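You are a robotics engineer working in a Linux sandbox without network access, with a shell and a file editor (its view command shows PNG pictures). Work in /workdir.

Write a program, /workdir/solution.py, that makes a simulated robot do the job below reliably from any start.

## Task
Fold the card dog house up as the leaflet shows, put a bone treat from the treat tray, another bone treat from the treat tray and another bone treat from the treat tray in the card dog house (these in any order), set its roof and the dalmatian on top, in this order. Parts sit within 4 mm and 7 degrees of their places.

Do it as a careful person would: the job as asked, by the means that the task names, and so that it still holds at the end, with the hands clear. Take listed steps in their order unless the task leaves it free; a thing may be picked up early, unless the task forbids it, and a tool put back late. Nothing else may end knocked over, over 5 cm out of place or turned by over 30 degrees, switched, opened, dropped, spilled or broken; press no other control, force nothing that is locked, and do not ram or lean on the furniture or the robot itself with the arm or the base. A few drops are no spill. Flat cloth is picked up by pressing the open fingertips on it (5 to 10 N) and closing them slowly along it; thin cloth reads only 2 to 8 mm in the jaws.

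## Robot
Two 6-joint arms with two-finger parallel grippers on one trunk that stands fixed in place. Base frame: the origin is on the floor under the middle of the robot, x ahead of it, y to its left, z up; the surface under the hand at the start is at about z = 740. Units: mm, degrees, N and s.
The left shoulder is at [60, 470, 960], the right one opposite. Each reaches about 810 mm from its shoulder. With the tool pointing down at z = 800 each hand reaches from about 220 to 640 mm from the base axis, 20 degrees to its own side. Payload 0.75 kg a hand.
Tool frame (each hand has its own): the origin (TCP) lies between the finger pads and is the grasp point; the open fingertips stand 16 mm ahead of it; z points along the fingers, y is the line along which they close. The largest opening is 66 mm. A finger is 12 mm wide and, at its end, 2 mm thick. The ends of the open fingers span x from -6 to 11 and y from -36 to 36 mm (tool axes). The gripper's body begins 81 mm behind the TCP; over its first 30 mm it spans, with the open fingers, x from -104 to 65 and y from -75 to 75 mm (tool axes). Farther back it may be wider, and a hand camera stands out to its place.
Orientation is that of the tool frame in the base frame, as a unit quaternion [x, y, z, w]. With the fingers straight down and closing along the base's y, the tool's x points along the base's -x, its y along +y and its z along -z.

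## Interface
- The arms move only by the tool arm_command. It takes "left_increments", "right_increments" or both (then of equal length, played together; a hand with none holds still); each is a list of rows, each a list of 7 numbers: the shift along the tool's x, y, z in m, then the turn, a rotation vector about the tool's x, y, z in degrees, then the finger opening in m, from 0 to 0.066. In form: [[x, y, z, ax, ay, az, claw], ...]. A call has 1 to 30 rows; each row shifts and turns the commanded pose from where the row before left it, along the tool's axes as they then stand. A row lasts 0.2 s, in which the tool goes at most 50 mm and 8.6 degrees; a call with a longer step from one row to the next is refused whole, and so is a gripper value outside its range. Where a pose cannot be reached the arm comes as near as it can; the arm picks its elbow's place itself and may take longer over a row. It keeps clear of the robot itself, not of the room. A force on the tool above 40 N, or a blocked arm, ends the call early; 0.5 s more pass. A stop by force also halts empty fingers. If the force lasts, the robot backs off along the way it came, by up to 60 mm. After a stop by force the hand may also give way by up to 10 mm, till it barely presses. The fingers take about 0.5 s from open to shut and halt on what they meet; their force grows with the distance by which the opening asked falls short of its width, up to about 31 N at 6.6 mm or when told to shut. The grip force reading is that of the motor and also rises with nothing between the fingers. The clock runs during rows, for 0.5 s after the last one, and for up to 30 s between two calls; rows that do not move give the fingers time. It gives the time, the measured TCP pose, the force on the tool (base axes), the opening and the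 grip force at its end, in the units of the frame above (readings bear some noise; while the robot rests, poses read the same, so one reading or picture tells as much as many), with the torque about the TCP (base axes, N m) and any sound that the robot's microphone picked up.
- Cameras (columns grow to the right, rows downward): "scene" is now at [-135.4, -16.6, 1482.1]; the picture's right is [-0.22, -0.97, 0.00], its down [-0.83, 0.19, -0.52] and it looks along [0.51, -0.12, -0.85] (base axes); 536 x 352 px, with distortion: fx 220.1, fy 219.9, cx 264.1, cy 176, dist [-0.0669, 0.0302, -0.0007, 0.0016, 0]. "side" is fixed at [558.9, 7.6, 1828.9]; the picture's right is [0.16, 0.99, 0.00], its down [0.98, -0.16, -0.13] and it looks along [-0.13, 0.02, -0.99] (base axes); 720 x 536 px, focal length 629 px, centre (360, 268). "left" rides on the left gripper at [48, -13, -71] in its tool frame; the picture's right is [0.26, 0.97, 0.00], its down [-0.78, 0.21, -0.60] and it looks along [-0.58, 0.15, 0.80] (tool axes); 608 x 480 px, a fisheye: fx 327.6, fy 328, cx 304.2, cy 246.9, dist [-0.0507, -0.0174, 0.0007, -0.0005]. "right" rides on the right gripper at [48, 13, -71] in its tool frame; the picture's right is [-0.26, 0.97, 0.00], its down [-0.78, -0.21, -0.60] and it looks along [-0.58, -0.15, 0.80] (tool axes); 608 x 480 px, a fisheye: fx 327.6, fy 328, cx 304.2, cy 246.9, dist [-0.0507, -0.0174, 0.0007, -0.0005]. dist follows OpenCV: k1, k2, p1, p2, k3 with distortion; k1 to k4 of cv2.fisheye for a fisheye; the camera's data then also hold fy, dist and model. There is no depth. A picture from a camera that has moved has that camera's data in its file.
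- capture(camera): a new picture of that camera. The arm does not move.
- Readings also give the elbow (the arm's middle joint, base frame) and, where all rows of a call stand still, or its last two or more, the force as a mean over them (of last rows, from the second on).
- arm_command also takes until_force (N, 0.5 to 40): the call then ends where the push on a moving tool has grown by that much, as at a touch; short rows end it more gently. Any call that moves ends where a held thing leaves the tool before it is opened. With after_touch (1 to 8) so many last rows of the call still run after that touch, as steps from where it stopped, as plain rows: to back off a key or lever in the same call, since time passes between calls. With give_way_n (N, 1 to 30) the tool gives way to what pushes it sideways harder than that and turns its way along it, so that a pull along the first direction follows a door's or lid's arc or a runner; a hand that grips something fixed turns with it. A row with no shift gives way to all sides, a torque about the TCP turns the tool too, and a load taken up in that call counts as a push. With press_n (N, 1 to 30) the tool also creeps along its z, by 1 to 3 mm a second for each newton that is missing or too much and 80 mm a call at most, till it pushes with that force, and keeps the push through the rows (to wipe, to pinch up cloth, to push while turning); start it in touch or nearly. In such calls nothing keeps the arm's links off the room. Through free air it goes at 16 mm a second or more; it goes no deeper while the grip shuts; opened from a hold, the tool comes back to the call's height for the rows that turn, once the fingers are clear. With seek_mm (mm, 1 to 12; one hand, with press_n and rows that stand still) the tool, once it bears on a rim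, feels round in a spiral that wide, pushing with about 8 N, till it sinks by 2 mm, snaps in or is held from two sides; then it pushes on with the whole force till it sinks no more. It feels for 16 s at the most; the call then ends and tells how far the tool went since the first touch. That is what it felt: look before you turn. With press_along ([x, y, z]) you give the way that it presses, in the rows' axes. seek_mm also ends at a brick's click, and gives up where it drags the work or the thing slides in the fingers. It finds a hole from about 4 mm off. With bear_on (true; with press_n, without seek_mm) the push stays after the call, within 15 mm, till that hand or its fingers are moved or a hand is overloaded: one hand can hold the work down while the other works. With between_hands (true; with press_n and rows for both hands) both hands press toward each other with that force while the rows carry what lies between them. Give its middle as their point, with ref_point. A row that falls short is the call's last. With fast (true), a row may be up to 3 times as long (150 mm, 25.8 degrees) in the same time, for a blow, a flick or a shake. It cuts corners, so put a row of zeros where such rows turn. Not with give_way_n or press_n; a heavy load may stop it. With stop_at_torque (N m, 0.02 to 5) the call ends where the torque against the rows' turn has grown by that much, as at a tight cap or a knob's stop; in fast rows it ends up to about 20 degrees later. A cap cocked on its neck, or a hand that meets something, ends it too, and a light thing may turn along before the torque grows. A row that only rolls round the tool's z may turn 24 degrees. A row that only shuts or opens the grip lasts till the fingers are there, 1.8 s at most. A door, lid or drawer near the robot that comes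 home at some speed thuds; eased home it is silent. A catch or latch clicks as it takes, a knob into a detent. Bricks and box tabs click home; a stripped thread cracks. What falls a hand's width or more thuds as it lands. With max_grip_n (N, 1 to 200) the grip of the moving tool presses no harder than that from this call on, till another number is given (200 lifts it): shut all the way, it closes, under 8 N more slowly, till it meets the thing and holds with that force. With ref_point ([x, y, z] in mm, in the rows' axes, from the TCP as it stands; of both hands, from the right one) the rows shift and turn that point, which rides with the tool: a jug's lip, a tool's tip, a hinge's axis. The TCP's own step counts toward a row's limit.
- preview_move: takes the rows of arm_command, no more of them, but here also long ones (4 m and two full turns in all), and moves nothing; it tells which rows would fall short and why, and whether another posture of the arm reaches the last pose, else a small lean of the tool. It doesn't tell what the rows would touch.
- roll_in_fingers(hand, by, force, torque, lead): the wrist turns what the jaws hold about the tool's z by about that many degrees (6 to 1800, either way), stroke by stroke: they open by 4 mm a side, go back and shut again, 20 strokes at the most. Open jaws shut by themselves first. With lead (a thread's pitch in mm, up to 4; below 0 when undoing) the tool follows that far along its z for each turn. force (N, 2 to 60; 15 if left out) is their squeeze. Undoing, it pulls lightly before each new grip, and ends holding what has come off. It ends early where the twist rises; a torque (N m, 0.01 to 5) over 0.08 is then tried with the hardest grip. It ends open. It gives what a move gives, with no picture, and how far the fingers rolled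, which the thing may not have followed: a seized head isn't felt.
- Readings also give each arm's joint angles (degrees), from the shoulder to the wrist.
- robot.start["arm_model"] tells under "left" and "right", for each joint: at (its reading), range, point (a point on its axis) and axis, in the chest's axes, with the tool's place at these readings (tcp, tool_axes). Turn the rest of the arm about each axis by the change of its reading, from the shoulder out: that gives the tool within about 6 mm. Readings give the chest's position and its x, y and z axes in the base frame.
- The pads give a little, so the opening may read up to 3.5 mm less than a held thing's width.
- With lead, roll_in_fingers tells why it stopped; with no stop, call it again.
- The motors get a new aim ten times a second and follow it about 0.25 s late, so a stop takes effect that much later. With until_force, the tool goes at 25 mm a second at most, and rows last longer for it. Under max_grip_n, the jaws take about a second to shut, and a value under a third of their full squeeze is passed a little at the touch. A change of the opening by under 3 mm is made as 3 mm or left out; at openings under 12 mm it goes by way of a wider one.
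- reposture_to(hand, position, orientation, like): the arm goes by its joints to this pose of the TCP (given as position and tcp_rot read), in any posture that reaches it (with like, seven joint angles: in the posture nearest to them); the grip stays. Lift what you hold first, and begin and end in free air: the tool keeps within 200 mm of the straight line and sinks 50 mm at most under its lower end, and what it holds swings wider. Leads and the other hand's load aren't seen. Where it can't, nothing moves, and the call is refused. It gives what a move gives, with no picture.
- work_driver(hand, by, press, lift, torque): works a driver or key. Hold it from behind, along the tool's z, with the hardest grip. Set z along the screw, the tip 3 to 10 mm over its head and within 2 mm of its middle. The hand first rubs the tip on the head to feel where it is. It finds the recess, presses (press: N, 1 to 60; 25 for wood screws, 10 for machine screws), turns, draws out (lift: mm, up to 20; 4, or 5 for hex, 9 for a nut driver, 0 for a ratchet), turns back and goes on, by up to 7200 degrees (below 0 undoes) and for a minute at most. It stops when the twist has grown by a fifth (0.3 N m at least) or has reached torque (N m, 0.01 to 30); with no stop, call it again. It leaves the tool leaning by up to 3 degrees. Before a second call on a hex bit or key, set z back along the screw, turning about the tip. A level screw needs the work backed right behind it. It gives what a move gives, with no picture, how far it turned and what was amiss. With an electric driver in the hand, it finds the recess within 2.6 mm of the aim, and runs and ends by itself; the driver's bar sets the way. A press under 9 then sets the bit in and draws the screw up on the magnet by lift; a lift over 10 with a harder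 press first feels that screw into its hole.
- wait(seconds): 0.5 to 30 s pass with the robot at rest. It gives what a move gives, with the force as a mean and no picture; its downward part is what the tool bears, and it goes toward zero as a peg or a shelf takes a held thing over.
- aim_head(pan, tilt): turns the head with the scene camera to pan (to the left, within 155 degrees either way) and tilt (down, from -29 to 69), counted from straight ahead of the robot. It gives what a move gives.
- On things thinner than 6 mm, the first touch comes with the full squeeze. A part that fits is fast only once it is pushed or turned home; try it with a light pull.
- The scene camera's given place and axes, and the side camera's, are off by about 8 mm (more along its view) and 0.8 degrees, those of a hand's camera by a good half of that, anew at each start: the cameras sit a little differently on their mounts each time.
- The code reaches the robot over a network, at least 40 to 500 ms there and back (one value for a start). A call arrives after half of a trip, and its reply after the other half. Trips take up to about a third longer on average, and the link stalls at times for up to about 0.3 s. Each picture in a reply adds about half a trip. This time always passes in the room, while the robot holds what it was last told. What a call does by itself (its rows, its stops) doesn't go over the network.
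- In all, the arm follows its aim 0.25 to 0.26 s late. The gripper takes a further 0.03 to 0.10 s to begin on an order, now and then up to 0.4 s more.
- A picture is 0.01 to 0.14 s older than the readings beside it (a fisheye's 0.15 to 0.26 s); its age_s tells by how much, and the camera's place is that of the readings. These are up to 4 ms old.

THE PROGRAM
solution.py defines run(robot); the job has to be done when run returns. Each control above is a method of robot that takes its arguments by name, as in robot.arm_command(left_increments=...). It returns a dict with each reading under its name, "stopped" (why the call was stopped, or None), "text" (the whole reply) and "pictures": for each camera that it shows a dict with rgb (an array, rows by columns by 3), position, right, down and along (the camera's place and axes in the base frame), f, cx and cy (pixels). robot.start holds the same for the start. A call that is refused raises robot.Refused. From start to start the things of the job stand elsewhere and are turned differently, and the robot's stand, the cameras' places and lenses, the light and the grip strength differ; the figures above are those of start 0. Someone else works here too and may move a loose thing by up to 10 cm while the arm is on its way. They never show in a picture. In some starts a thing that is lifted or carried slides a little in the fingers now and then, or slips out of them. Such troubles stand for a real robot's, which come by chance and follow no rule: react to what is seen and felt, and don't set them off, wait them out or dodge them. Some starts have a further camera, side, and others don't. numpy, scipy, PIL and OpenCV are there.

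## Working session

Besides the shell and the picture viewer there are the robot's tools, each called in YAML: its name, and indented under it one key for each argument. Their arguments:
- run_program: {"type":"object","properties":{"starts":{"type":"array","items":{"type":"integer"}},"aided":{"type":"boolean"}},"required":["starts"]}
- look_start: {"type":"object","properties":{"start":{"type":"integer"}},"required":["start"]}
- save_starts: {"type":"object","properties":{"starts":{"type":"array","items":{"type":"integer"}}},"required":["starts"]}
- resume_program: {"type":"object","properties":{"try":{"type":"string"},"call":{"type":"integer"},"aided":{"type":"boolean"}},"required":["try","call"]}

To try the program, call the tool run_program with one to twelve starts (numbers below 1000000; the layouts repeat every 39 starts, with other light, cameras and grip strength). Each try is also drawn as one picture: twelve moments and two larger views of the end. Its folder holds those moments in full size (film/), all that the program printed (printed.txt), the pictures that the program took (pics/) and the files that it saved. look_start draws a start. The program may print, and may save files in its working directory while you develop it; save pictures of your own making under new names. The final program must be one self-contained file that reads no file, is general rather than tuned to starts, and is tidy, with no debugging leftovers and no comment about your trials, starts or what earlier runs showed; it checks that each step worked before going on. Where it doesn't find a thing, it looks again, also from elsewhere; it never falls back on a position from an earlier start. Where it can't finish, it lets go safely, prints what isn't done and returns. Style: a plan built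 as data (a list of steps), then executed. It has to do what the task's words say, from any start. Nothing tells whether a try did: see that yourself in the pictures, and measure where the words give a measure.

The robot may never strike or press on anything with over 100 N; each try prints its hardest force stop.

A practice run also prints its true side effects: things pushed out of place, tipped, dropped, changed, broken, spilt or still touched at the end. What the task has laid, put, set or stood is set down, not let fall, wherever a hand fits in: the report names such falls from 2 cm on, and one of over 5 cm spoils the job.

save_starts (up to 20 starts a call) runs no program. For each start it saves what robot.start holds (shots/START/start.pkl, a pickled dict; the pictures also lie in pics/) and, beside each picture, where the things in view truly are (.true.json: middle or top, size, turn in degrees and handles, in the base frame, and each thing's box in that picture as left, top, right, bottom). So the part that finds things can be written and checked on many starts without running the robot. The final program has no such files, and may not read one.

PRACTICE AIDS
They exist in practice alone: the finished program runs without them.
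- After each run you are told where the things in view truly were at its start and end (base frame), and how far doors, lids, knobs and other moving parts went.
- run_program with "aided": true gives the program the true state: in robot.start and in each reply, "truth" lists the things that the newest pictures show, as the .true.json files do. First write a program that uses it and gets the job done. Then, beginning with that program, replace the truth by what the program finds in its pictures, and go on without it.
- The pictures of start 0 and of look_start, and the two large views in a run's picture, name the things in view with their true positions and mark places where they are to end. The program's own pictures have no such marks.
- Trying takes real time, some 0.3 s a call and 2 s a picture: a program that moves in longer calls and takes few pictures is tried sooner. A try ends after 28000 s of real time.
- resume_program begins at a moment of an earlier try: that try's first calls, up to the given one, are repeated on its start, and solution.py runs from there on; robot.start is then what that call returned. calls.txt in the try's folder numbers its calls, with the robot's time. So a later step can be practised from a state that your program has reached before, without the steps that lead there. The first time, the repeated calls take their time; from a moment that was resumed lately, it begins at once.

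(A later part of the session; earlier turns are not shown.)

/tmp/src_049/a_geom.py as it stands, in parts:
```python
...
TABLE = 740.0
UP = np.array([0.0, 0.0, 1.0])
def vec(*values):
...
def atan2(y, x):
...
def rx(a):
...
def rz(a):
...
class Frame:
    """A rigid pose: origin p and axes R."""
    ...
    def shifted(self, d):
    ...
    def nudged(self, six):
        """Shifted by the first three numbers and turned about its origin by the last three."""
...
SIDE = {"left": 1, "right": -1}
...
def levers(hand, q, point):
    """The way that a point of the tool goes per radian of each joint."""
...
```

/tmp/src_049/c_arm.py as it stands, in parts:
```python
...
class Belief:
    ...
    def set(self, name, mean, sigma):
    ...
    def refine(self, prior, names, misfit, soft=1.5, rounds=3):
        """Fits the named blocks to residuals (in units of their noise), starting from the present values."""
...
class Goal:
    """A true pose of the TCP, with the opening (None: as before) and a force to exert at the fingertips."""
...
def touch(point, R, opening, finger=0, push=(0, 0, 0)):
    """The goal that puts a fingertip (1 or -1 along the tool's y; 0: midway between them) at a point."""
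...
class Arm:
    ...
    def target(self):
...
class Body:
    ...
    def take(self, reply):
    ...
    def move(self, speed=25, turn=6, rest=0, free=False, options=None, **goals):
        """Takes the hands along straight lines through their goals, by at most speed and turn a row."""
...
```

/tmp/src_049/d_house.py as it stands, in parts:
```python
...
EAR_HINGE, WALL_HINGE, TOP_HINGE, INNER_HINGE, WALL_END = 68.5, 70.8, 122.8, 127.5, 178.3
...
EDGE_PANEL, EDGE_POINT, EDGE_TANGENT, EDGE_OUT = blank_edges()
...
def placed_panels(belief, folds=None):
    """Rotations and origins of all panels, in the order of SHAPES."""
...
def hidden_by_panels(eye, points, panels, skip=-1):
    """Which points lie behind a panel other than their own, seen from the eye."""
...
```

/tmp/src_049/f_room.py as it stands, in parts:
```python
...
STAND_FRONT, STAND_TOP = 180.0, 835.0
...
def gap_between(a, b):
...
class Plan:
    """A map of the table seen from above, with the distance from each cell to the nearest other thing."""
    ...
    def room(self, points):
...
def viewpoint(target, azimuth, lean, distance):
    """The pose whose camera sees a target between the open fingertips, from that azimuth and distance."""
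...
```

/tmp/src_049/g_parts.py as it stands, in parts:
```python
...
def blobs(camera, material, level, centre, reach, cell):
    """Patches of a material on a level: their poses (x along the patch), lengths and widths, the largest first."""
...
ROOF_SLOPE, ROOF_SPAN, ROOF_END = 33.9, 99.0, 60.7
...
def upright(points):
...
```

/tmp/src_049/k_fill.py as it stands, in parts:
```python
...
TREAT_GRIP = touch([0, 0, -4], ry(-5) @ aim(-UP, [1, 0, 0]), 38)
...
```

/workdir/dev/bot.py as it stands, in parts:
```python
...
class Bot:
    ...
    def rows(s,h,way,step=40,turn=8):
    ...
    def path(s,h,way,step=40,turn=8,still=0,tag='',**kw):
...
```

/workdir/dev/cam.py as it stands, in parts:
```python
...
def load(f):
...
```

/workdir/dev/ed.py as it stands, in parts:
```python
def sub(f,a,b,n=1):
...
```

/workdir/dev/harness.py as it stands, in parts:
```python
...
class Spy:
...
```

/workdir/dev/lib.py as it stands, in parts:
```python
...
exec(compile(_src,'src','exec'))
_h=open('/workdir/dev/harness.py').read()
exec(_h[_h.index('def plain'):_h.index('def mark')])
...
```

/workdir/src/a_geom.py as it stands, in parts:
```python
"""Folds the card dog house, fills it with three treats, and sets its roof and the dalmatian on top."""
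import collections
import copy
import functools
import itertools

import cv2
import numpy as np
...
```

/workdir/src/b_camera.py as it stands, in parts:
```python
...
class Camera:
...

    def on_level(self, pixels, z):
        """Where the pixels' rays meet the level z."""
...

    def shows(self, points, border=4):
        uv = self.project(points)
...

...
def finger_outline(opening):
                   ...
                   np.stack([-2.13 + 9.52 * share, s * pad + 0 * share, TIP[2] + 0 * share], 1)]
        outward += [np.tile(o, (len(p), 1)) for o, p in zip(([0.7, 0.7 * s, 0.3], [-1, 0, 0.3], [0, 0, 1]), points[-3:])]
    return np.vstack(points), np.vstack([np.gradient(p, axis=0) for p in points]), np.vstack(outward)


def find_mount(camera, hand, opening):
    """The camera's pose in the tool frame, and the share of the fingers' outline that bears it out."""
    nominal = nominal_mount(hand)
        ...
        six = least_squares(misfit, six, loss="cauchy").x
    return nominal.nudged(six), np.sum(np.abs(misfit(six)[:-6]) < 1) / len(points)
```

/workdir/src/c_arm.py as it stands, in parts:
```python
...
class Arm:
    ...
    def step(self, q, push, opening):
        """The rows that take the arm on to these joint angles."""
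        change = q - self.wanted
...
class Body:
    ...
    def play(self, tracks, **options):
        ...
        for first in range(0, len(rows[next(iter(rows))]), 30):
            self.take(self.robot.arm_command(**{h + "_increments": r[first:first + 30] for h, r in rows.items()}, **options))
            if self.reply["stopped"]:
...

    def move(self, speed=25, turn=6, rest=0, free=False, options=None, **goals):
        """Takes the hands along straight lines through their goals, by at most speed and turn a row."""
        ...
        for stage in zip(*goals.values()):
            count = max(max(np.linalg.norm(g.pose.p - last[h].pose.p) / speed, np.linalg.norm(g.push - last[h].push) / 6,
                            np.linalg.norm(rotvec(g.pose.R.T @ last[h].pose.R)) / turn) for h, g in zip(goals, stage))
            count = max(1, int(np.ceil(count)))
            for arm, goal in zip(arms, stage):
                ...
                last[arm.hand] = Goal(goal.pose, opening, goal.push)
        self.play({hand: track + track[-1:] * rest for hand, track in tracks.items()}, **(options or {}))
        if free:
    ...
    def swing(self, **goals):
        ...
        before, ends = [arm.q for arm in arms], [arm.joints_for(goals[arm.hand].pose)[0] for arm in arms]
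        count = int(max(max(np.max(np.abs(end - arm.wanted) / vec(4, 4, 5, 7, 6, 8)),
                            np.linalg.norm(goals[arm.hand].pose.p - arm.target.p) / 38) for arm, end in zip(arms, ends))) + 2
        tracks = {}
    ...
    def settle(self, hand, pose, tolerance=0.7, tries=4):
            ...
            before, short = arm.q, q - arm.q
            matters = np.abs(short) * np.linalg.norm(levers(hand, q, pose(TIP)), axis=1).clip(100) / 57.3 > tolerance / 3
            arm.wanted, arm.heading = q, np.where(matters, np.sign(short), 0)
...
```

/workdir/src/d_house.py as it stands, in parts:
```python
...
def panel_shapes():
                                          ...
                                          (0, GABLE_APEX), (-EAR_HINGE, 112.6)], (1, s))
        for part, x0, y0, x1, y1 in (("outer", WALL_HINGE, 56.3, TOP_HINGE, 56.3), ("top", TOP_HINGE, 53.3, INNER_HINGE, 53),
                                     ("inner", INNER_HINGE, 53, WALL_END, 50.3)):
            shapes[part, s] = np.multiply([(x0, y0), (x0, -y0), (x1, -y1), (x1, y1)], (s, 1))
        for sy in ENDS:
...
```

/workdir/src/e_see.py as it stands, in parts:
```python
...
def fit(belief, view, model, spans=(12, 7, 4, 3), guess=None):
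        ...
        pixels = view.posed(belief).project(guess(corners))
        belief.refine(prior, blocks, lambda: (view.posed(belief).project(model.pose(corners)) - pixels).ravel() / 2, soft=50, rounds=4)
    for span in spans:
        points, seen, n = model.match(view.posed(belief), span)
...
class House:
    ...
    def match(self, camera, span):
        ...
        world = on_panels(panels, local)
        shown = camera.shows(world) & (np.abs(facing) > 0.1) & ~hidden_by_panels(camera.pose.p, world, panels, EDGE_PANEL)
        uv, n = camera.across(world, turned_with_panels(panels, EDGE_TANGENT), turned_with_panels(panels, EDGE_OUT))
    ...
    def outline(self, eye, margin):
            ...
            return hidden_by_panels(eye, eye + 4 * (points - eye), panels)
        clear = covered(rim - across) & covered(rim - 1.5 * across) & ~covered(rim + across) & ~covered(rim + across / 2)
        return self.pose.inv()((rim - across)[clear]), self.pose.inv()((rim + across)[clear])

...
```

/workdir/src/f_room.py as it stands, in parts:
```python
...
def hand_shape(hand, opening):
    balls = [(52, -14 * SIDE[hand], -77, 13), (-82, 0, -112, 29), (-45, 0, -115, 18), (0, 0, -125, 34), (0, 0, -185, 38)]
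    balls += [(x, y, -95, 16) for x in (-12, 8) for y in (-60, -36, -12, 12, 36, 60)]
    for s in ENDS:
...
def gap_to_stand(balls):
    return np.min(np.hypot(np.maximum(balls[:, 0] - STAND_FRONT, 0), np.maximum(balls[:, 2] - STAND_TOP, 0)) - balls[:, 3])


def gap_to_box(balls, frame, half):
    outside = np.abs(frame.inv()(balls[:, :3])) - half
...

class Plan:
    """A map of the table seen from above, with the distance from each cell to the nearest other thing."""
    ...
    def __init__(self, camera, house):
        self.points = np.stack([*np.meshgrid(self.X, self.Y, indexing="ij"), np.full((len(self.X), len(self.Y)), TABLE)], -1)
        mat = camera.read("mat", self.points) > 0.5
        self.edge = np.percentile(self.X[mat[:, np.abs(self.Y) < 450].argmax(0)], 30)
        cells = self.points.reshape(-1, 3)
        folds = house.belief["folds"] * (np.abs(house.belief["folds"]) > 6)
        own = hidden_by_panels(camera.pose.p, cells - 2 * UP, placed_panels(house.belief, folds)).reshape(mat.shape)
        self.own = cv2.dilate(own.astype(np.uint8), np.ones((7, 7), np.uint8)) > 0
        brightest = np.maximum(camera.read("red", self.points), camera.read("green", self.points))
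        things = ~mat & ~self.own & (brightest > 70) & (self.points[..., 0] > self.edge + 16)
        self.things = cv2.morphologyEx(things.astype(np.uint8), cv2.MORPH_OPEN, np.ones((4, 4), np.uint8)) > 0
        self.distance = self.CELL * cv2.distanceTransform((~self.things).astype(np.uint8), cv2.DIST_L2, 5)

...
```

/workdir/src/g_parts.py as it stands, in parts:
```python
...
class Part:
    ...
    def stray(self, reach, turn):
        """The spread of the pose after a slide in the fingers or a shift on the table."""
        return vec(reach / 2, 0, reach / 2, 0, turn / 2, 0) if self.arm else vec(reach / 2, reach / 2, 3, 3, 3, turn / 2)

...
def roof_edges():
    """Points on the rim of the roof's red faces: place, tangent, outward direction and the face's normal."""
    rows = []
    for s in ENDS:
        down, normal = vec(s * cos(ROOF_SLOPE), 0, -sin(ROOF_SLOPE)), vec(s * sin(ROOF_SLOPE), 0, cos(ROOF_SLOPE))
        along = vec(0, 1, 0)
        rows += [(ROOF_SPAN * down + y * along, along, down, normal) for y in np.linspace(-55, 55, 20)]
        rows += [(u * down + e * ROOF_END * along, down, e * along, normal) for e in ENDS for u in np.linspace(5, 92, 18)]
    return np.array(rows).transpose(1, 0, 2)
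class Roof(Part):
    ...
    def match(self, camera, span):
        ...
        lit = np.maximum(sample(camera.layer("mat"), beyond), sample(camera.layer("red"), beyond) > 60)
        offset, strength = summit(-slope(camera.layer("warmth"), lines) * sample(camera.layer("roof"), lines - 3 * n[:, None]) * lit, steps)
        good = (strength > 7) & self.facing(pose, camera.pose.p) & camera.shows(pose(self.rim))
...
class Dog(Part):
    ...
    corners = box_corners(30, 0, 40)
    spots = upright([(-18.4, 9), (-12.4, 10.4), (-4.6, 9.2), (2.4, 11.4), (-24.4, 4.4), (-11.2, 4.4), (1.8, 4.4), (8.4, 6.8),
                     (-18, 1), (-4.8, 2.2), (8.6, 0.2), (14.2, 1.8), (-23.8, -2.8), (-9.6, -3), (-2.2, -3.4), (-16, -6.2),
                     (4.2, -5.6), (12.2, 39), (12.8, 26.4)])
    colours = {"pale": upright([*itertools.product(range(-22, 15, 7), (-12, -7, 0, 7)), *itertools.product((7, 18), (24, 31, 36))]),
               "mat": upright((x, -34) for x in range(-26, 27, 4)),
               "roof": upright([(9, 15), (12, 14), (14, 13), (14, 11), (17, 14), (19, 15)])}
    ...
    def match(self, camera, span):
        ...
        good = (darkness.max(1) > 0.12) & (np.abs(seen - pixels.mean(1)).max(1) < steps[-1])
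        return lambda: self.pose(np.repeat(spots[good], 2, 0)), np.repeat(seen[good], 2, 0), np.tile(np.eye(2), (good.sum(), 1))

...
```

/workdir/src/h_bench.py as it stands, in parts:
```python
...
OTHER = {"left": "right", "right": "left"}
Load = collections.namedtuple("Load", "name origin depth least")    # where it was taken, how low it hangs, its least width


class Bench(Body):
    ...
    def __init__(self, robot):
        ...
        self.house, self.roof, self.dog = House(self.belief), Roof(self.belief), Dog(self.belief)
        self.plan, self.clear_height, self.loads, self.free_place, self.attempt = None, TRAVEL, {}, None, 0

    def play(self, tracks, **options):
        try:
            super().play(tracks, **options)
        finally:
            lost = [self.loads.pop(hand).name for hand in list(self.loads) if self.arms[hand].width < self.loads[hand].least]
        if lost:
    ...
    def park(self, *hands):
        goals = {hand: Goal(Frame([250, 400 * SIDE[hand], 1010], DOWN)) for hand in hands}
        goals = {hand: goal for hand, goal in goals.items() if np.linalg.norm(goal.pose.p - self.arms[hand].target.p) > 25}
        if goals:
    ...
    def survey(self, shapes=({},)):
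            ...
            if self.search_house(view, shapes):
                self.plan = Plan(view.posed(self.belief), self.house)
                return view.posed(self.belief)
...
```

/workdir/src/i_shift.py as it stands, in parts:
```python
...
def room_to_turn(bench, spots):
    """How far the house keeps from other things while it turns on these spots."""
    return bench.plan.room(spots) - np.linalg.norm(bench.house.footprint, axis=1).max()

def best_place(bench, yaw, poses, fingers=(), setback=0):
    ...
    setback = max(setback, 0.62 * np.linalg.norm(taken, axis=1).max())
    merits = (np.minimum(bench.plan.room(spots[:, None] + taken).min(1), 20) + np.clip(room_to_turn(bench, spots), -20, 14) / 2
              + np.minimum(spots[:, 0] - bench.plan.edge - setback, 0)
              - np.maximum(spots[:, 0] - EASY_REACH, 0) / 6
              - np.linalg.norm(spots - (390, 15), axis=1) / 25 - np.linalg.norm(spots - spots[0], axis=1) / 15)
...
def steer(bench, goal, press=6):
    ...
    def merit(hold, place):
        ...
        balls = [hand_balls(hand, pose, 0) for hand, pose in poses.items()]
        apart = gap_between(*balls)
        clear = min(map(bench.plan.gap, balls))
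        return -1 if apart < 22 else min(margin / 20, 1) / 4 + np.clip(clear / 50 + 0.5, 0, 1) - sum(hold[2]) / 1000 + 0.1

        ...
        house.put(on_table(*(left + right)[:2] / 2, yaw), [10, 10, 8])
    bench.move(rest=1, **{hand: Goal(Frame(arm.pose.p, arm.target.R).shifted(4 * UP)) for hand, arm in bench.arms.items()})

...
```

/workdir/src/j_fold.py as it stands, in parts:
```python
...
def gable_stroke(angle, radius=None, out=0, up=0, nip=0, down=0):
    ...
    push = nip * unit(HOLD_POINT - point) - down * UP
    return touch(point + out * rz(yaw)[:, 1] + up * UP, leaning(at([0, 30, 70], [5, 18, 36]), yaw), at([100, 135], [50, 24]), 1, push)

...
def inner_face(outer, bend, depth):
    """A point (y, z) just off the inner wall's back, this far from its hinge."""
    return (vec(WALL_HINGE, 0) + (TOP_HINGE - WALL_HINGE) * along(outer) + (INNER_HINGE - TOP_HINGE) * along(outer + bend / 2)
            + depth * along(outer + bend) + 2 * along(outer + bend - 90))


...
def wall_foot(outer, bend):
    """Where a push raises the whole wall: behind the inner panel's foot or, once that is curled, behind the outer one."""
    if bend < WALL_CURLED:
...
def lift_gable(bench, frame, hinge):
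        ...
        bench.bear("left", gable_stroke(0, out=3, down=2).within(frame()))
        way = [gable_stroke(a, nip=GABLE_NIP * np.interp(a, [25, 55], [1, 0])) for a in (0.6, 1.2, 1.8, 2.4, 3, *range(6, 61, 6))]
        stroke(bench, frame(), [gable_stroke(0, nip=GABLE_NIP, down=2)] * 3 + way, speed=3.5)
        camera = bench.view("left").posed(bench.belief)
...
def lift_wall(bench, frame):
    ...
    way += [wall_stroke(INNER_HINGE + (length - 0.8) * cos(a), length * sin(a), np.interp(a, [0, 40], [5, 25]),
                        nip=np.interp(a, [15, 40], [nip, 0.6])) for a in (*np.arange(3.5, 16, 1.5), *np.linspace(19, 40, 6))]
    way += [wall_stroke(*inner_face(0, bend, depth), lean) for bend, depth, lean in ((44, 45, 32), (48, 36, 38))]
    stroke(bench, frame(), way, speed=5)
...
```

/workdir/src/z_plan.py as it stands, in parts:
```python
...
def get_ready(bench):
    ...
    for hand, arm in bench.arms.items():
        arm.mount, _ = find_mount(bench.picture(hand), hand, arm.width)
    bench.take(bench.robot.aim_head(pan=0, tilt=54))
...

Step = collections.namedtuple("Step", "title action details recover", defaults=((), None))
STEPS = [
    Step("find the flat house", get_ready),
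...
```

```bash
cd /workdir && cat src/k_fill.py
```

```text
# ---------------------------------------------------------------- the finished house
# It stands with a gable toward the left hand. Goals are given in its site:
# the house's frame, turned so that its y points to the left.

TREAT_LEVEL, TREAT_AREA = TABLE + 13, 1070
TREAT_GRIP = touch([0, 0, -4], ry(-5) @ aim(-UP, [1, 0, 0]), 38)
TREAT_PLACES = [Goal(touch([x, 4, 5], rz(-90) @ rx(lean) @ TREAT_GRIP.pose.R, 0).pose) for x, lean in ((0, -5), (-32, -10), (32, 10))]
ROOF_SEAT = Frame([0, 0, GABLE_APEX - GABLE_HINGE + 1.5])
ROOF_GRIP = touch([0, 0, 7], aim(-UP, [0, -1, 0]), 30).pose
DOG_SEAT = Frame([0.4, 0, 51.5])
DOG_GRIPS = [touch([0, 0, -4], aim(-UP, [s, 0, 0]), 30).pose for s in ENDS]
HALF_TURN = Frame(R=rz(180))
ROOF_WATCH = (55, 180, 35, 300)
FINISHING_POSES = ([("left", place.pose.shifted(d * UP)) for place in TREAT_PLACES for d in (0, 110)]
                   + [("right", (ROOF_SEAT @ DOG_SEAT @ grip).shifted(50 * UP)) for grip in DOG_GRIPS])


def site(bench):
    return on_table(*bench.house.place[:2], wrap(bench.house.place[2], 180))


def set_house(bench):
    """Takes the house to where both hands reach over it, with a gable toward the left hand."""
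    def choose():
        yaw = bench.house.place[2]
        return best_place(bench, yaw - wrap(yaw, 180), FINISHING_POSES, Roof.corners * 1.2)
    bring(bench, choose, (12, 12, 10))


def watch(bench, height, azimuth, lean, distance):
    """Takes the left hand to where its camera sees what is at this height over the house's floor."""
    target, yaw = site(bench)([0, 0, height]), wrap(bench.house.place[2], 180)
    poses = [viewpoint(target, yaw + azimuth + turn, lean, distance) for turn in (0, -10, 10, -20, 20)]
    goal = Goal(bench.reachable("left", poses), 66)
    if np.linalg.norm(goal.pose.p - bench.arms["left"].target.p) > 12:
        bench.travel(left=goal)
        bench.move(left=goal)


def find_door(bench):
    """Sets the house in place and tells its door gable from the other by the dark print."""
    bench.house.set_folds(dict.fromkeys(HINGES, 90), 0.4)
    set_house(bench)
    watch(bench, 40, 90, 30, 230)
    camera = bench.look("left").posed(bench.belief)

    def brightness(xs, zs):
        return np.median(camera.read("grey", site(bench)([(x, GABLE_HINGE + 1, z) for x in xs for z in zs])))
    door_to_the_left = brightness((-12, -6, 6, 12), (6, 12, 18)) < 0.7 * brightness((-50, -42, 42, 50), (10, 25, 40))
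    if door_to_the_left == (abs(wrap(bench.house.place[2])) < 90):
        bench.house.turn_round()


# ---------------------------------------------------------------- the treats

def treats_seen(bench, camera, centre, reach, cell):
    """The poses of the treats that lie outside the house."""
    patches = blobs(camera, "brown", TREAT_LEVEL, centre, reach, cell)
    inside = bench.house.pose.inv()
    return [pose for pose, length, width in patches if 40 < length < 75 and 10 < width < 36
            and np.any(np.abs(inside(pose.p)[:2]) > (WALL_HINGE + 8, GABLE_HINGE + 8))]


def treat_grip(bench, treat):
    return bench.reachable("left", [treat @ Frame(R=rz(turn)) @ TREAT_GRIP.pose for turn in (0, 180)])


def close_in(bench, treat):
    """Takes the left hand over a treat until two looks agree; returns the treat's pose, or None if it is gone."""
    bench.travel(left=Goal(treat_grip(bench, treat), 66))
    for look in range(5):
        near = treats_seen(bench, bench.view("left").posed(bench.belief), treat.p, 140, 1)
        if not near:
            return None
        before, treat = treat, min(near, key=lambda other: np.linalg.norm(other.p - treat.p))
        if look and np.linalg.norm(treat.p - before.p) < 6:
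            return treat
        bench.move(free=True, left=Goal(treat_grip(bench, treat).shifted(40 * UP), TREAT_GRIP.opening))
    return None


def fetch_treat(bench):
    def ease(treat):
        return bench.arms["left"].margin(treat_grip(bench, treat))
    treats = [treat for treat in treats_seen(bench, bench.survey(), (420, 300), 360, 3) if ease(treat) > -8]
    for treat in sorted(treats, key=lambda treat: treat.p[1] / 100 - min(ease(treat), 20)):
        treat = close_in(bench, treat)
        if treat:
            return bench.grasp("left", Load("treat", treat_grip(bench, treat), 10, 7))
    raise Stopped("no treat is to be seen")


def look_inside(bench):
    """The number of treats in the house, and the emptiest of their places."""
    bench.travel(left=Goal(site(bench) @ viewpoint(vec(0, 0, 10), -90, -12, 235), 66))
    camera = bench.look("left", 0.5).posed(bench.belief)
    x, y = np.meshgrid(np.arange(-58, 59.0), np.arange(-50, 51.0))
    warmth = camera.read("warmth", site(bench)(np.stack([x, y, np.full(x.shape, 14)], -1)))
    covered = warmth > np.percentile(warmth, 25) + 14
    taken = [covered[np.abs(x - place.pose(TIP)[0]) < 13].sum() // 200 for place in TREAT_PLACES]
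    return covered.sum() / TREAT_AREA, TREAT_PLACES[np.argmin(taken)]


def put_treat(bench, number):
    """Sets treats down on the house's floor until it holds this many."""
    for _ in range(4):
        if "left" not in bench.loads:
            count, bench.free_place = look_inside(bench)
            if count > number - 0.5:
                return
            fetch_treat(bench)
        place = bench.free_place
        bench.approach("left", lambda: site(bench), place.shifted(105 * UP))
        bench.move(speed=15, free=True, left=place.shifted(12 * UP).within(site(bench)))
        bench.settle("left", place.shifted(12 * UP).within(site(bench)).pose, 2)
        bench.move(speed=4, left=place.within(site(bench)))
        bench.let_go("left", 27)
    raise Stopped("the treats don't stay in the house")


# ---------------------------------------------------------------- the roof

def roof_patches(camera, centre, reach):
    return [pose for pose, length, width in blobs(camera, "roof", TABLE + 60, centre, reach, 3) if length > 120 and width > 85]


def find_roof(bench):
    roof = bench.roof
    for patch, turn in itertools.product(roof_patches(bench.overview(), (400, -100), 500), (0, 60, -60)):
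        azimuth = atan2(*(shoulder("right") - patch.p)[1::-1]) + turn
        bench.travel(right=Goal(bench.reachable("right", [viewpoint(patch.p, azimuth, lean, 270) for lean in (-5, 10, 25)]), 66))
        view = bench.view("right")
        for centre, *_ in blobs(view.posed(bench.belief), "roof", TABLE + 55, patch.p, 200, 3)[:1]:
            on_house = np.linalg.norm((centre.p - bench.house.pose.p)[:2]) < 70
            roof.put(Frame([*centre.p[:2], TABLE + (106 if on_house else 74)]), [30, 30, 8, 6, 6, 30])
            roof.put(roof.guess(view.posed(bench.belief), 40, 90), [15, 15, 8, 6, 6, 10])
            if bench.spot(view, roof):
                return
    raise Stopped("the roof is not to be seen")


def fetch_roof(bench):
    roof, arm = bench.roof, bench.arms["right"]
    find_roof(bench)
    if arm.margin(roof.pose @ ROOF_GRIP) < min(arm.margin(roof.pose @ HALF_TURN @ ROOF_GRIP), 12):
        roof.put(roof.pose @ HALF_TURN, bench.belief.sigma("roof") + 2)
    bench.travel(right=Goal(roof.pose @ ROOF_GRIP @ Frame([0, 0, -45]), 30))
    for height in (45, 25):
        bench.move(free=True, right=roof.pose @ ROOF_GRIP @ Frame([0, 0, -height]))
        if not bench.spot(bench.view("right"), roof, 40, 20):
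            raise Stopped("the roof is not where it was")
    bench.grasp("right", Load("roof", roof.pose @ ROOF_GRIP, 75, 0.8), roof, ROOF_GRIP)


def sits(pose, seat, tolerance):
    off = seat.inv() @ pose
    return np.linalg.norm(off.p / tolerance) < 1 and np.linalg.norm(rotvec(off.R)) < 3.5


def lower_roof(bench):
    """Lowers the roof onto the gables' peaks, and shifts it along its ridge until it lies midway."""
    roof, along = bench.roof, 0

    def seated(height):
        return roof.hand_for(site(bench) @ ROOF_SEAT @ Frame([0, along, height]))
    bench.travel(right=Goal(seated(60)))
    for height in (60, 22):
        bench.move(free=True, right=seated(height))
        if not bench.spot(bench.view("right"), roof, 16, 20):
            raise Stopped("the roof hangs awry")
        bench.spot(bench.look("left", 0.3), roof)
    for attempt in range(4):
        if attempt:
            bench.move(speed=8, free=True, right=seated(18))
        bench.settle("right", seated(12), 0.8)
        bench.move(speed=4, rest=2, right=seated(-0.6))
        bench.spot(bench.look("left", 0.3), roof)
        off = site(bench).inv()(roof.pose.p)[1]
        if abs(off) < 1.3:
            return
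        along = np.clip(along - off / 2, -3, 3)


def put_roof(bench):
    """Sets the roof on while the left hand's camera watches from the side."""
    roof = bench.roof
    for _ in range(4):
        if "right" not in bench.loads:
            fetch_roof(bench)
        watch(bench, *ROOF_WATCH)
        bench.look("left")
        lower_roof(bench)
        roof.released()
        bench.let_go("right", 30)
        if bench.spot(bench.view("right"), roof, 24, 15):
            bench.spot(bench.look("left", 0.5), roof)
            if sits(roof.pose, site(bench) @ ROOF_SEAT, (12, 2.8, 9)):
                return
    raise Stopped("the roof doesn't sit on the house")


def mind_house(bench):
    """Finds the house again, unless the roof lies over it."""
    if "right" in bench.loads or not roof_patches(bench.overview(), bench.house.place, 120):
        set_house(bench)


def follow_roof(bench):
    """Finds the roof again with the head's camera, and the house under it."""
    roof, scene = bench.roof, bench.overview()
    backward = site(bench).inv() @ bench.house.pose
    roof.put(roof.guess(scene, 140, 45), np.ones(6))
    roof.put(roof.guess(scene, 24, 10), [8, 8, 3, 2, 2, 5])
    bench.house.put(roof.pose @ backward, [8, 8, 5])


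# ---------------------------------------------------------------- the dalmatian

DOG_CLEAR = 24.0        # height over its seat at which its foot is clear of the fin
DOG_POISE = 2.5         # shift toward its head that brings its weight over the fin
DOG_WATCH = (120, 95, 45, 240)
DOG_AIMS = [(0, 0), (0, 0), (0, 1.3), (0, -1.3), (1.3, 0), (-1.3, 0), (0, 2.6), (0, -2.6)]


def find_dog(bench):
    dog = bench.dog
    boards = [pose.p for pose, length, width in blobs(bench.overview(), "wood", TABLE + 15, (400, -380), 330, 4)
              if width > 70 and np.linalg.norm((pose.p - bench.house.pose.p)[:2]) > 90]
    for board, azimuth in itertools.product(boards, (180, 215, 145, 0, -90)):
        centre = vec(*board[:2], TABLE + 64)
        pose = bench.reachable("right", [viewpoint(centre, azimuth, lean, 270) for lean in (15, 5, 25)])
        if bench.arms["right"].margin(pose) < 0:
            continue
        bench.travel(right=Goal(pose, 66))
        dog.put(dog.on_board(bench.view("right").posed(bench.belief), centre), [6, 6, 2, 1, 1, 6])
        faces = [viewpoint(dog.pose.p, atan2(*(s * dog.pose.R[:, 1])[1::-1]), lean, 190) for lean in (22, 10) for s in ENDS]
        goal = Goal(bench.reachable("right", faces), 66)
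        bench.travel(right=goal)
        bench.move(right=goal)
        if bench.spot(bench.view("right"), dog, 14, 18):
            return
    raise Stopped("the dalmatian is not to be seen")


def dog_seat(bench):
    """Across the ridge in the fin's slit, its head to the right for one who faces the door."""
    backward = np.dot(bench.roof.pose.R[:, 0], bench.house.pose.R[:, 0]) < 0
    return bench.roof.pose @ Frame(R=rz(180 * backward)) @ DOG_SEAT


def fetch_dog(bench):
    dog, arm = bench.dog, bench.arms["right"]
    grip = max(DOG_GRIPS, key=lambda grip: min(arm.margin(pose @ grip) for pose in (dog.pose, dog_seat(bench))))
    bench.travel(right=Goal(dog.pose @ grip, 30))
    bench.grasp("right", Load("dalmatian", dog.pose @ grip, 50, 0.5), dog, grip)
    bench.clear_height = TRAVEL


def see_top(bench, hand):
    """Measures the roof, and with the left hand's camera the dalmatian too."""
    view = bench.view(hand)
    bench.belief.loosen("roof", [1.5, 1.5, 0.5, 0.7, 0.7, 1])
    if not bench.spot(view, bench.roof, 24, 15):
        raise Stopped("the house is not where it was")
    return hand == "left" and bench.spot(view, bench.dog, 16, 24)


def lower_dog(bench, aside):
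    """Lowers the dalmatian's notch into the fin's slit, a little at a time; says whether it went home."""
    arm, dog = bench.arms["right"], bench.dog

    def seated(height, ahead=0):
        return dog.hand_for(dog_seat(bench) @ Frame([aside[0] + ahead, aside[1], height]))
    for height in (DOG_CLEAR + 16, DOG_CLEAR + 5):
        bench.move(speed=10, free=True, right=seated(height))
        see_top(bench, "right")
        if not see_top(bench, "left"):
            raise Stopped("the dalmatian hangs awry")
    bench.settle("right", seated(DOG_CLEAR), 0.5)
    for height, ahead in ((13, 0), (5, 0), (4, DOG_POISE), (-2, DOG_POISE)):
        bench.move(speed=2.5, rest=2, right=seated(height, ahead))
        if arm.pose.p[2] - arm.target.p[2] > 5:
            break
    return see_top(bench, "left") and (dog_seat(bench).inv() @ dog.pose).p[2] < 3


def dog_on_roof(bench):
    watch(bench, *DOG_WATCH)
    bench.dog.put(dog_seat(bench), np.full(6, 4))
    return see_top(bench, "left")


def put_dog(bench):
    """Stands the dalmatian in the fin's slit while both hands' cameras watch."""
    dog = bench.dog
    for tries_left in range(4, -1, -1):
        if "right" not in bench.loads:
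            if bench.clear_height == TRAVEL or not dog_on_roof(bench):
                find_dog(bench)
            elif sits(dog.pose, dog_seat(bench), 3):
                return
            if not tries_left:
                break
            fetch_dog(bench)
        bench.travel(right=Goal(dog.hand_for(dog_seat(bench) @ Frame([0, 0, DOG_CLEAR + 16]))))
        watch(bench, *DOG_WATCH)
        if not any(lower_dog(bench, aside) for aside in DOG_AIMS):
            raise Stopped("the dalmatian doesn't go into the slit")
        dog.released()
        bench.clear_height = TABLE + 235
        bench.let_go("right", 30)
    raise Stopped("the dalmatian doesn't stay upright")
```

```bash
cd /workdir && cp -r src /tmp/src_051 && awk 'length>120 {print FILENAME":"FNR": "length}' src/*.py | wc -l && awk 'length>120 {print FILENAME":"FNR": "length}' src/*.py | tr '\n' ' ' ; cat dev/ed.py; python3 -c "import pyflakes" ; python3 -c "import black"; python3 - <<'E'
import re,glob
s=''.join(open(f).read() for f in sorted(glob.glob('/workdir/src/[a-z]_*.py')))
names=set(re.findall(r'def (\w+)',s))|set(re.findall(r'\b([A-Z][A-Z_]{2,})\b',s))
for n in sorted(names):
    if len(re.findall(r'\b'+n+r'\b',s))<2: print('unused',n)
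E
```

```text
34
src/b_camera.py:168: 121 src/c_arm.py:212: 125 src/c_arm.py:225: 121 src/c_arm.py:247: 125 src/c_arm.py:271: 121 src/d_house.py:19: 125 src/e_see.py:25: 135 src/e_see.py:114: 122 src/e_see.py:133: 121 src/f_room.py:10: 121 src/f_room.py:36: 123 src/f_room.py:59: 125 src/g_parts.py:41: 121 src/g_parts.py:69: 122 src/g_parts.py:89: 140 src/g_parts.py:120: 125 src/g_parts.py:121: 122 src/g_parts.py:123: 132 src/g_parts.py:139: 128 src/h_bench.py:9: 123 src/h_bench.py:25: 125 src/h_bench.py:52: 123 src/i_shift.py:20: 127 src/i_shift.py:79: 122 src/i_shift.py:101: 123 src/j_fold.py:37: 134 src/j_fold.py:56: 126 src/j_fold.py:64: 122 src/j_fold.py:136: 130 src/j_fold.py:228: 125 src/k_fill.py:9: 134 src/k_fill.py:126: 127 src/k_fill.py:133: 129 src/k_fill.py:238: 124 def sub(f,a,b,n=1):
    f='/workdir/'+f; s=open(f).read(); assert a in s,(f,a); open(f,'w').write(s.replace(a,b,n))
unused CC_STAT_AREA
unused INTER_LINEAR
unused MORPH_OPEN
unused __call__
unused __getitem__
unused __matmul__
unused gap_to_box
unused gap_to_panel
unused on_level
unused runTraceback (most recent call last):
  File "<string>", line 1, in <module>
    import pyflakes
ModuleNotFoundError: No module named 'pyflakes'
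Traceback (most recent call last):
  File "<string>", line 1, in <module>
    import black
ModuleNotFoundError: No module named 'black'
```

```bash
cd /workdir && cat > dev/e.py <<'E'
from ed import sub
import re
def cut(f,start,end):
    f='/workdir/'+f; s=open(f).read(); a=s.index(start); b=s.index(end,a); open(f,'w').write(s[:a]+s[b:])
cut('src/f_room.py','def gap_to_box','class Plan')
cut('src/b_camera.py','    def on_level','    def shows')
sub('src/b_camera.py','''        outward += [np.tile(o, (len(p), 1)) for o, p in zip(([0.7, 0.7 * s, 0.3], [-1, 0, 0.3], [0, 0, 1]), points[-3:])]''',
'''        directions = [0.7, 0.7 * s, 0.3], [-1, 0, 0.3], [0, 0, 1]
        outward += [np.tile(direction, (len(line), 1)) for direction, line in zip(directions, points[-3:])]''')
sub('src/b_camera.py','''    """The camera's pose in the tool frame, and the share of the fingers' outline that bears it out."""''',
'''    """The camera's pose in the tool frame, from where it sees the fingers."""''')
sub('src/b_camera.py','''    return nominal.nudged(six), np.sum(np.abs(misfit(six)[:-6]) < 1) / len(points)''','''    return nominal.nudged(six)''')
sub('src/z_plan.py','arm.mount, _ = find_mount','arm.mount = find_mount')
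sub('src/c_arm.py','''            self.take(self.robot.arm_command(**{h + "_increments": r[first:first + 30] for h, r in rows.items()}, **options))''',
'''            self.take(self.robot.arm_command(**{h + "_increments": r[first:first + 30] for h, r in rows.items()}))''')
sub('src/c_arm.py','def play(self, tracks, **options):','def play(self, tracks):')
sub('src/c_arm.py','free=False, options=None, **goals','free=False, **goals')
sub('src/c_arm.py','for hand, track in tracks.items()}, **(options or {}))','for hand, track in tracks.items()})')
sub('src/h_bench.py','def play(self, tracks, **options):','def play(self, tracks):')
sub('src/h_bench.py','super().play(tracks, **options)','super().play(tracks)')
sub('src/c_arm.py','''            count = max(max(np.linalg.norm(g.pose.p - last[h].pose.p) / speed, np.linalg.norm(g.push - last[h].push) / 6,
''','''            count = max(max(np.linalg.norm(g.pose.p - last[h].pose.p) / speed,
                            np.linalg.norm(g.push - last[h].push) / 6,
''')
sub('src/c_arm.py','''        count = int(max(max(np.max(np.abs(end - arm.wanted) / vec(4, 4, 5, 7, 6, 8)),
                            np.linalg.norm(goals[arm.hand].pose.p - arm.target.p) / 38) for arm, end in zip(arms, ends))) + 2''',
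'''        count = 2 + int(max(max(np.max(np.abs(end - arm.wanted) / vec(4, 4, 5, 7, 6, 8)),
                                np.linalg.norm(goals[arm.hand].pose.p - arm.target.p) / 38)
                            for arm, end in zip(arms, ends)))''')
sub('src/c_arm.py','''            matters = np.abs(short) * np.linalg.norm(levers(hand, q, pose(TIP)), axis=1).clip(100) / 57.3 > tolerance / 3''',
'''            lengths = np.linalg.norm(levers(hand, q, pose(TIP)), axis=1).clip(100)
            matters = np.radians(np.abs(short)) * lengths > tolerance / 3''')
sub('src/c_arm.py','''        """The rows that take the arm on to these joint angles."""''','''        """The command that takes the arm on to these joint angles."""''')
sub('src/d_house.py','''        for part, x0, y0, x1, y1 in (("outer", WALL_HINGE, 56.3, TOP_HINGE, 56.3), ("top", TOP_HINGE, 53.3, INNER_HINGE, 53),
''','''        for part, x0, y0, x1, y1 in (("outer", WALL_HINGE, 56.3, TOP_HINGE, 56.3),
                                     ("top", TOP_HINGE, 53.3, INNER_HINGE, 53),
''')
sub('src/e_see.py','''        belief.refine(prior, blocks, lambda: (view.posed(belief).project(model.pose(corners)) - pixels).ravel() / 2, soft=50, rounds=4)''',
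'''        belief.refine(prior, blocks, lambda: (view.posed(belief).project(model.pose(corners)) - pixels).ravel() / 2,
                      soft=50, rounds=4)''')
sub('src/e_see.py','''        shown = camera.shows(world) & (np.abs(facing) > 0.1) & ~hidden_by_panels(camera.pose.p, world, panels, EDGE_PANEL)''',
'''        hidden = hidden_by_panels(camera.pose.p, world, panels, EDGE_PANEL)
        shown = camera.shows(world) & (np.abs(facing) > 0.1) & ~hidden''')
sub('src/e_see.py','''        clear = covered(rim - across) & covered(rim - 1.5 * across) & ~covered(rim + across) & ~covered(rim + across / 2)''',
'''        clear = covered(rim - across) & covered(rim - 1.5 * across)
        clear &= ~covered(rim + across) & ~covered(rim + across / 2)''')
sub('src/f_room.py','''    balls = [(52, -14 * SIDE[hand], -77, 13), (-82, 0, -112, 29), (-45, 0, -115, 18), (0, 0, -125, 34), (0, 0, -185, 38)]''',
'''    balls = [(52, -14 * SIDE[hand], -77, 13), (-82, 0, -112, 29), (-45, 0, -115, 18),
             (0, 0, -125, 34), (0, 0, -185, 38)]''')
sub('src/f_room.py','''    return np.min(np.hypot(np.maximum(balls[:, 0] - STAND_FRONT, 0), np.maximum(balls[:, 2] - STAND_TOP, 0)) - balls[:, 3])''',
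'''    ahead, above = np.maximum(balls[:, 0] - STAND_FRONT, 0), np.maximum(balls[:, 2] - STAND_TOP, 0)
    return np.min(np.hypot(ahead, above) - balls[:, 3])''')
sub('src/f_room.py','''        self.points = np.stack([*np.meshgrid(self.X, self.Y, indexing="ij"), np.full((len(self.X), len(self.Y)), TABLE)], -1)
        mat = camera.read("mat", self.points) > 0.5''','''        x, y = np.meshgrid(self.X, self.Y, indexing="ij")
        points = np.stack([x, y, np.full(x.shape, TABLE)], -1)
        mat = camera.read("mat", points) > 0.5''')
sub('src/f_room.py','''        cells = self.points.reshape(-1, 3)
        folds = house.belief["folds"] * (np.abs(house.belief["folds"]) > 6)
        own = hidden_by_panels(camera.pose.p, cells - 2 * UP, placed_panels(house.belief, folds)).reshape(mat.shape)
        self.own = cv2.dilate(own.astype(np.uint8), np.ones((7, 7), np.uint8)) > 0
        brightest = np.maximum(camera.read("red", self.points), camera.read("green", self.points))
        things = ~mat & ~self.own & (brightest > 70) & (self.points[..., 0] > self.edge + 16)
        self.things = cv2.morphologyEx(things.astype(np.uint8), cv2.MORPH_OPEN, np.ones((4, 4), np.uint8)) > 0
        self.distance = self.CELL * cv2.distanceTransform((~self.things).astype(np.uint8), cv2.DIST_L2, 5)''',
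'''        panels = placed_panels(house.belief, house.belief["folds"] * (np.abs(house.belief["folds"]) > 6))
        own = hidden_by_panels(camera.pose.p, points.reshape(-1, 3) - 2 * UP, panels).reshape(mat.shape)
        own = cv2.dilate(own.astype(np.uint8), np.ones((7, 7), np.uint8)) > 0
        brightest = np.maximum(camera.read("red", points), camera.read("green", points))
        things = ~mat & ~own & (brightest > 70) & (x > self.edge + 16)
        things = cv2.morphologyEx(things.astype(np.uint8), cv2.MORPH_OPEN, np.ones((4, 4), np.uint8))
        self.distance = self.CELL * cv2.distanceTransform(1 - things, cv2.DIST_L2, 5)''')
sub('src/f_room.py','class Plan:','class TableMap:')
sub('src/g_parts.py','''        return vec(reach / 2, 0, reach / 2, 0, turn / 2, 0) if self.arm else vec(reach / 2, reach / 2, 3, 3, 3, turn / 2)''',
'''        return (vec(reach, 0, reach, 0, turn, 0) if self.arm else vec(reach, reach, 6, 6, 6, turn)) / 2''')
sub('src/g_parts.py','''    rows = []
    for s in ENDS:
        down, normal''','''    rows, ridge = [], vec(0, 1, 0)
    for s in ENDS:
        down, normal''')
sub('src/g_parts.py','''        along = vec(0, 1, 0)
        rows += [(ROOF_SPAN * down + y * along, along, down, normal) for y in np.linspace(-55, 55, 20)]
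        rows += [(u * down + e * ROOF_END * along, down, e * along, normal) for e in ENDS for u in np.linspace(5, 92, 18)]''',
'''        rows += [(ROOF_SPAN * down + y * ridge, ridge, down, normal) for y in np.linspace(-55, 55, 20)]
        rows += [(u * down + e * ROOF_END * ridge, down, e * ridge, normal)
                 for e in ENDS for u in np.linspace(5, 92, 18)]''')
sub('src/g_parts.py','''        offset, strength = summit(-slope(camera.layer("warmth"), lines) * sample(camera.layer("roof"), lines - 3 * n[:, None]) * lit, steps)''',
'''        red = sample(camera.layer("roof"), lines - 3 * n[:, None])
        offset, strength = summit(-slope(camera.layer("warmth"), lines) * red * lit, steps)''')
sub('src/g_parts.py','''    spots = upright([(-18.4, 9), (-12.4, 10.4), (-4.6, 9.2), (2.4, 11.4), (-24.4, 4.4), (-11.2, 4.4), (1.8, 4.4), (8.4, 6.8),
                     (-18, 1), (-4.8, 2.2), (8.6, 0.2), (14.2, 1.8), (-23.8, -2.8), (-9.6, -3), (-2.2, -3.4), (-16, -6.2),
                     (4.2, -5.6), (12.2, 39), (12.8, 26.4)])
    colours = {"pale": upright([*itertools.product(range(-22, 15, 7), (-12, -7, 0, 7)), *itertools.product((7, 18), (24, 31, 36))]),''',
'''    spots = upright([(-18.4, 9), (-12.4, 10.4), (-4.6, 9.2), (2.4, 11.4), (-24.4, 4.4), (-11.2, 4.4), (1.8, 4.4),
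                     (8.4, 6.8), (-18, 1), (-4.8, 2.2), (8.6, 0.2), (14.2, 1.8), (-23.8, -2.8), (-9.6, -3),
                     (-2.2, -3.4), (-16, -6.2), (4.2, -5.6), (12.2, 39), (12.8, 26.4)])
    colours = {"pale": upright([*itertools.product(range(-22, 15, 7), (-12, -7, 0, 7)),
                                *itertools.product((7, 18), (24, 31, 36))]),''')
sub('src/g_parts.py','''        return lambda: self.pose(np.repeat(spots[good], 2, 0)), np.repeat(seen[good], 2, 0), np.tile(np.eye(2), (good.sum(), 1))''',
'''        spots, seen = np.repeat(spots[good], 2, 0), np.repeat(seen[good], 2, 0)
        return lambda: self.pose(spots), seen, np.tile(np.eye(2), (good.sum(), 1))''')
sub('src/h_bench.py','''Load = collections.namedtuple("Load", "name origin depth least")    # where it was taken, how low it hangs, its least width
''','''

class Load(NamedTuple):
    """A thing in a hand: where it was taken, how low it hangs, and the least width that it reads."""

    name: str
    origin: Frame
    depth: float
    least: float
''')
sub('src/a_geom.py','import collections\n','')
sub('src/a_geom.py','import itertools\n','import itertools\nfrom typing import Callable, NamedTuple, Optional\n')
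sub('src/z_plan.py','''Step = collections.namedtuple("Step", "title action details recover", defaults=((), None))
''','''class Step(NamedTuple):
    """An action that checks its own result, and the way to take stock before it is tried again."""

    title: str
    action: Callable
    details: tuple = ()
    recover: Optional[Callable] = None


''')
sub('src/h_bench.py','''            lost = [self.loads.pop(hand).name for hand in list(self.loads) if self.arms[hand].width < self.loads[hand].least]''',
'''            empty = [hand for hand, load in self.loads.items() if self.arms[hand].width < load.least]
            lost = [self.loads.pop(hand).name for hand in empty]''')
sub('src/h_bench.py','''        goals = {hand: Goal(Frame([250, 400 * SIDE[hand], 1010], DOWN)) for hand in hands}
        goals = {hand: goal for hand, goal in goals.items() if np.linalg.norm(goal.pose.p - self.arms[hand].target.p) > 25}''',
'''        places = {hand: vec(250, 400 * SIDE[hand], 1010) for hand in hands}
        goals = {hand: Goal(Frame(place, DOWN)) for hand, place in places.items()
                 if np.linalg.norm(place - self.arms[hand].target.p) > 25}''')
sub('src/i_shift.py','''    merits = (np.minimum(bench.plan.room(spots[:, None] + taken).min(1), 20) + np.clip(room_to_turn(bench, spots), -20, 14) / 2
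''','''    merits = (np.minimum(bench.plan.room(spots[:, None] + taken).min(1), 20)
              + np.clip(room_to_turn(bench, spots), -20, 14) / 2
''')
sub('src/i_shift.py','''        apart = gap_between(*balls)
        clear = min(map(bench.plan.gap, balls))
        return -1 if apart < 22 else min(margin / 20, 1) / 4 + np.clip(clear / 50 + 0.5, 0, 1) - sum(hold[2]) / 1000 + 0.1''',
'''        if gap_between(*balls) < 22:
            return -1
        clear = min(map(bench.plan.gap, balls))
        return min(margin / 20, 1) / 4 + np.clip(clear / 50 + 0.5, 0, 1) - sum(hold[2]) / 1000 + 0.1''')
sub('src/i_shift.py','''    bench.move(rest=1, **{hand: Goal(Frame(arm.pose.p, arm.target.R).shifted(4 * UP)) for hand, arm in bench.arms.items()})''',
'''    bench.move(rest=1, **{hand: Frame(arm.pose.p + 4 * UP, arm.target.R) for hand, arm in bench.arms.items()})''')
sub('src/j_fold.py','''    return touch(point + out * rz(yaw)[:, 1] + up * UP, leaning(at([0, 30, 70], [5, 18, 36]), yaw), at([100, 135], [50, 24]), 1, push)''',
'''    axes = leaning(at([0, 30, 70], [5, 18, 36]), yaw)
    return touch(point + out * rz(yaw)[:, 1] + up * UP, axes, at([100, 135], [50, 24]), 1, push)''')
sub('src/j_fold.py','''    return (vec(WALL_HINGE, 0) + (TOP_HINGE - WALL_HINGE) * along(outer) + (INNER_HINGE - TOP_HINGE) * along(outer + bend / 2)
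''','''    return (vec(WALL_HINGE, 0) + (TOP_HINGE - WALL_HINGE) * along(outer)
            + (INNER_HINGE - TOP_HINGE) * along(outer + bend / 2)
''')
sub('src/j_fold.py','''    """Where a push raises the whole wall: behind the inner panel's foot or, once that is curled, behind the outer one."""''',
'''    """Where a push raises the whole wall: behind the inner panel or, once that is curled, behind the outer one."""''')
sub('src/j_fold.py','''        way = [gable_stroke(a, nip=GABLE_NIP * np.interp(a, [25, 55], [1, 0])) for a in (0.6, 1.2, 1.8, 2.4, 3, *range(6, 61, 6))]''',
'''        way = [gable_stroke(a, nip=GABLE_NIP * np.interp(a, [25, 55], [1, 0]))
               for a in (0.6, 1.2, 1.8, 2.4, 3, *range(6, 61, 6))]''')
sub('src/j_fold.py','''                        nip=np.interp(a, [15, 40], [nip, 0.6])) for a in (*np.arange(3.5, 16, 1.5), *np.linspace(19, 40, 6))]''',
'''                        nip=np.interp(a, [15, 40], [nip, 0.6]))
            for a in (*np.arange(3.5, 16, 1.5), *np.linspace(19, 40, 6))]''')
sub('src/k_fill.py','''TREAT_PLACES = [Goal(touch([x, 4, 5], rz(-90) @ rx(lean) @ TREAT_GRIP.pose.R, 0).pose) for x, lean in ((0, -5), (-32, -10), (32, 10))]''',
'''TREAT_PLACES = [Goal(touch([x, 4, 5], rz(-90) @ rx(lean) @ TREAT_GRIP.pose.R, 0).pose)
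                for x, lean in ((0, -5), (-32, -10), (32, 10))]''')
sub('src/k_fill.py','''    return [pose for pose, length, width in blobs(camera, "roof", TABLE + 60, centre, reach, 3) if length > 120 and width > 85]''',
'''    patches = blobs(camera, "roof", TABLE + 60, centre, reach, 3)
    return [pose for pose, length, width in patches if length > 120 and width > 85]''')
sub('src/k_fill.py','''        bench.travel(right=Goal(bench.reachable("right", [viewpoint(patch.p, azimuth, lean, 270) for lean in (-5, 10, 25)]), 66))''',
'''        poses = [viewpoint(patch.p, azimuth, lean, 270) for lean in (-5, 10, 25)]
        bench.travel(right=Goal(bench.reachable("right", poses), 66))''')
sub('src/k_fill.py','''        faces = [viewpoint(dog.pose.p, atan2(*(s * dog.pose.R[:, 1])[1::-1]), lean, 190) for lean in (22, 10) for s in ENDS]''',
'''        faces = [viewpoint(dog.pose.p, atan2(*(s * dog.pose.R[:, 1])[1::-1]), lean, 190)
                 for lean in (22, 10) for s in ENDS]''')
sub('src/k_fill.py','roof, along = bench.roof, 0','roof, shift = bench.roof, 0')
sub('src/k_fill.py','Frame([0, along, height])','Frame([0, shift, height])')
sub('src/k_fill.py','along = np.clip(along - off / 2, -3, 3)','shift = np.clip(shift - off / 2, -3, 3)')
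sub('src/h_bench.py','self.plan = Plan(','self.plan = TableMap(')
for f in ('h_bench','i_shift','j_fold','k_fill','z_plan'):
    p='/workdir/src/%s.py'%f; s=open(p).read(); s=s.replace('bench.plan.','bench.table.').replace('self.plan','self.table'); open(p,'w').write(s)
p='/workdir/dev/harness.py'; s=open(p).read(); s=s.replace('b.plan.','b.table.').replace("'plan')","'table')"); open(p,'w').write(s)
E
python3 -c "import sys; sys.path.insert(0,'dev'); exec(open('dev/e.py').read())" && awk 'length>120 {print FILENAME":"FNR": "length}' src/*.py; grep -n "\.plan\b\|Plan(" src/*.py dev/*.py | grep -v "dev/e.py" | head -20; grep -n "options" src/*.py; dev/mk.sh && cat dev/lib.py
```

```text
dev/t23.py:12:        b,v=bench_at(l); b.relocate(v,130,10,np.arange(-48,49,6)) if b.belief.sigma('house')[0]<50 else b.relocate(v,300,10,np.arange(-90,91,6)); b.plan=Plan(v.posed(b.belief),b.house); out=[]
dev/t23.py:18:            out.append('%s room %.0f piv %s %.0f'%(g[:2],b.plan.room(g[:2]+np.vstack([b.house.footprint@rz(yaw).T,*fingers])[:,:2]).min(),w[len(w)//2][:2],room_to_turn(b,w[len(w)//2][None,:2])[0]))
import sys,glob,pickle,json,os,time
_src=''.join(open(f).read() for f in sorted(glob.glob(os.environ.get('SRC','/workdir/src')+'/[a-z]_*.py')))
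exec(compile(_src,'src','exec'))
_h=open('/workdir/dev/harness.py').read()
exec(_h[_h.index('def plain'):_h.index('def mark')])
np.set_printoptions(precision=1, suppress=True, linewidth=200)
sys.path.insert(0,'/workdir/dev')
from truth import things
def start(s): return pickle.load(open(f'/workdir/shots/{s}/start.pkl','rb'))
def log(run):
    f=open(sorted(glob.glob(f'/workdir/runs/{run}*'),key=len)[0]+'/log.pkl','rb'); L={}
    while True:
        try: l=pickle.load(f)
        except EOFError: return L
        L[l['n']]=l
def pic(l): p=dict(l['pic']); p['rgb']=cv2.imdecode(p['rgb'],1); return p
class Dummy:
    def __init__(s,st): s.start=st
_S0=None
def bench_at(l):
    global _S0
    _S0=_S0 or start(0)
    b=Bench(Dummy(_S0)); st=copy.deepcopy({k:l[k] for k in('belief','arms','rest')}); restore(b,st)
    return b,View(Camera(pic(l)),b.arms.get(l['cam']))
def show(ims,cols,out='/workdir/v/a.png',sc=1):
    ims=[cv2.resize(np.ascontiguousarray(i[...,::-1]),None,fx=sc,fy=sc,interpolation=cv2.INTER_AREA if sc<1 else cv2.INTER_CUBIC) for i in ims]
    H=max(i.shape[0] for i in ims);W=max(i.shape[1] for i in ims)
    ims=[cv2.copyMakeBorder(i,0,H-i.shape[0],0,W-i.shape[1],0) for i in ims]
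    while len(ims)%cols: ims.append(ims[0]*0)
    cv2.imwrite(out,np.vstack([np.hstack(ims[i:i+cols]) for i in range(0,len(ims),cols)]))
```

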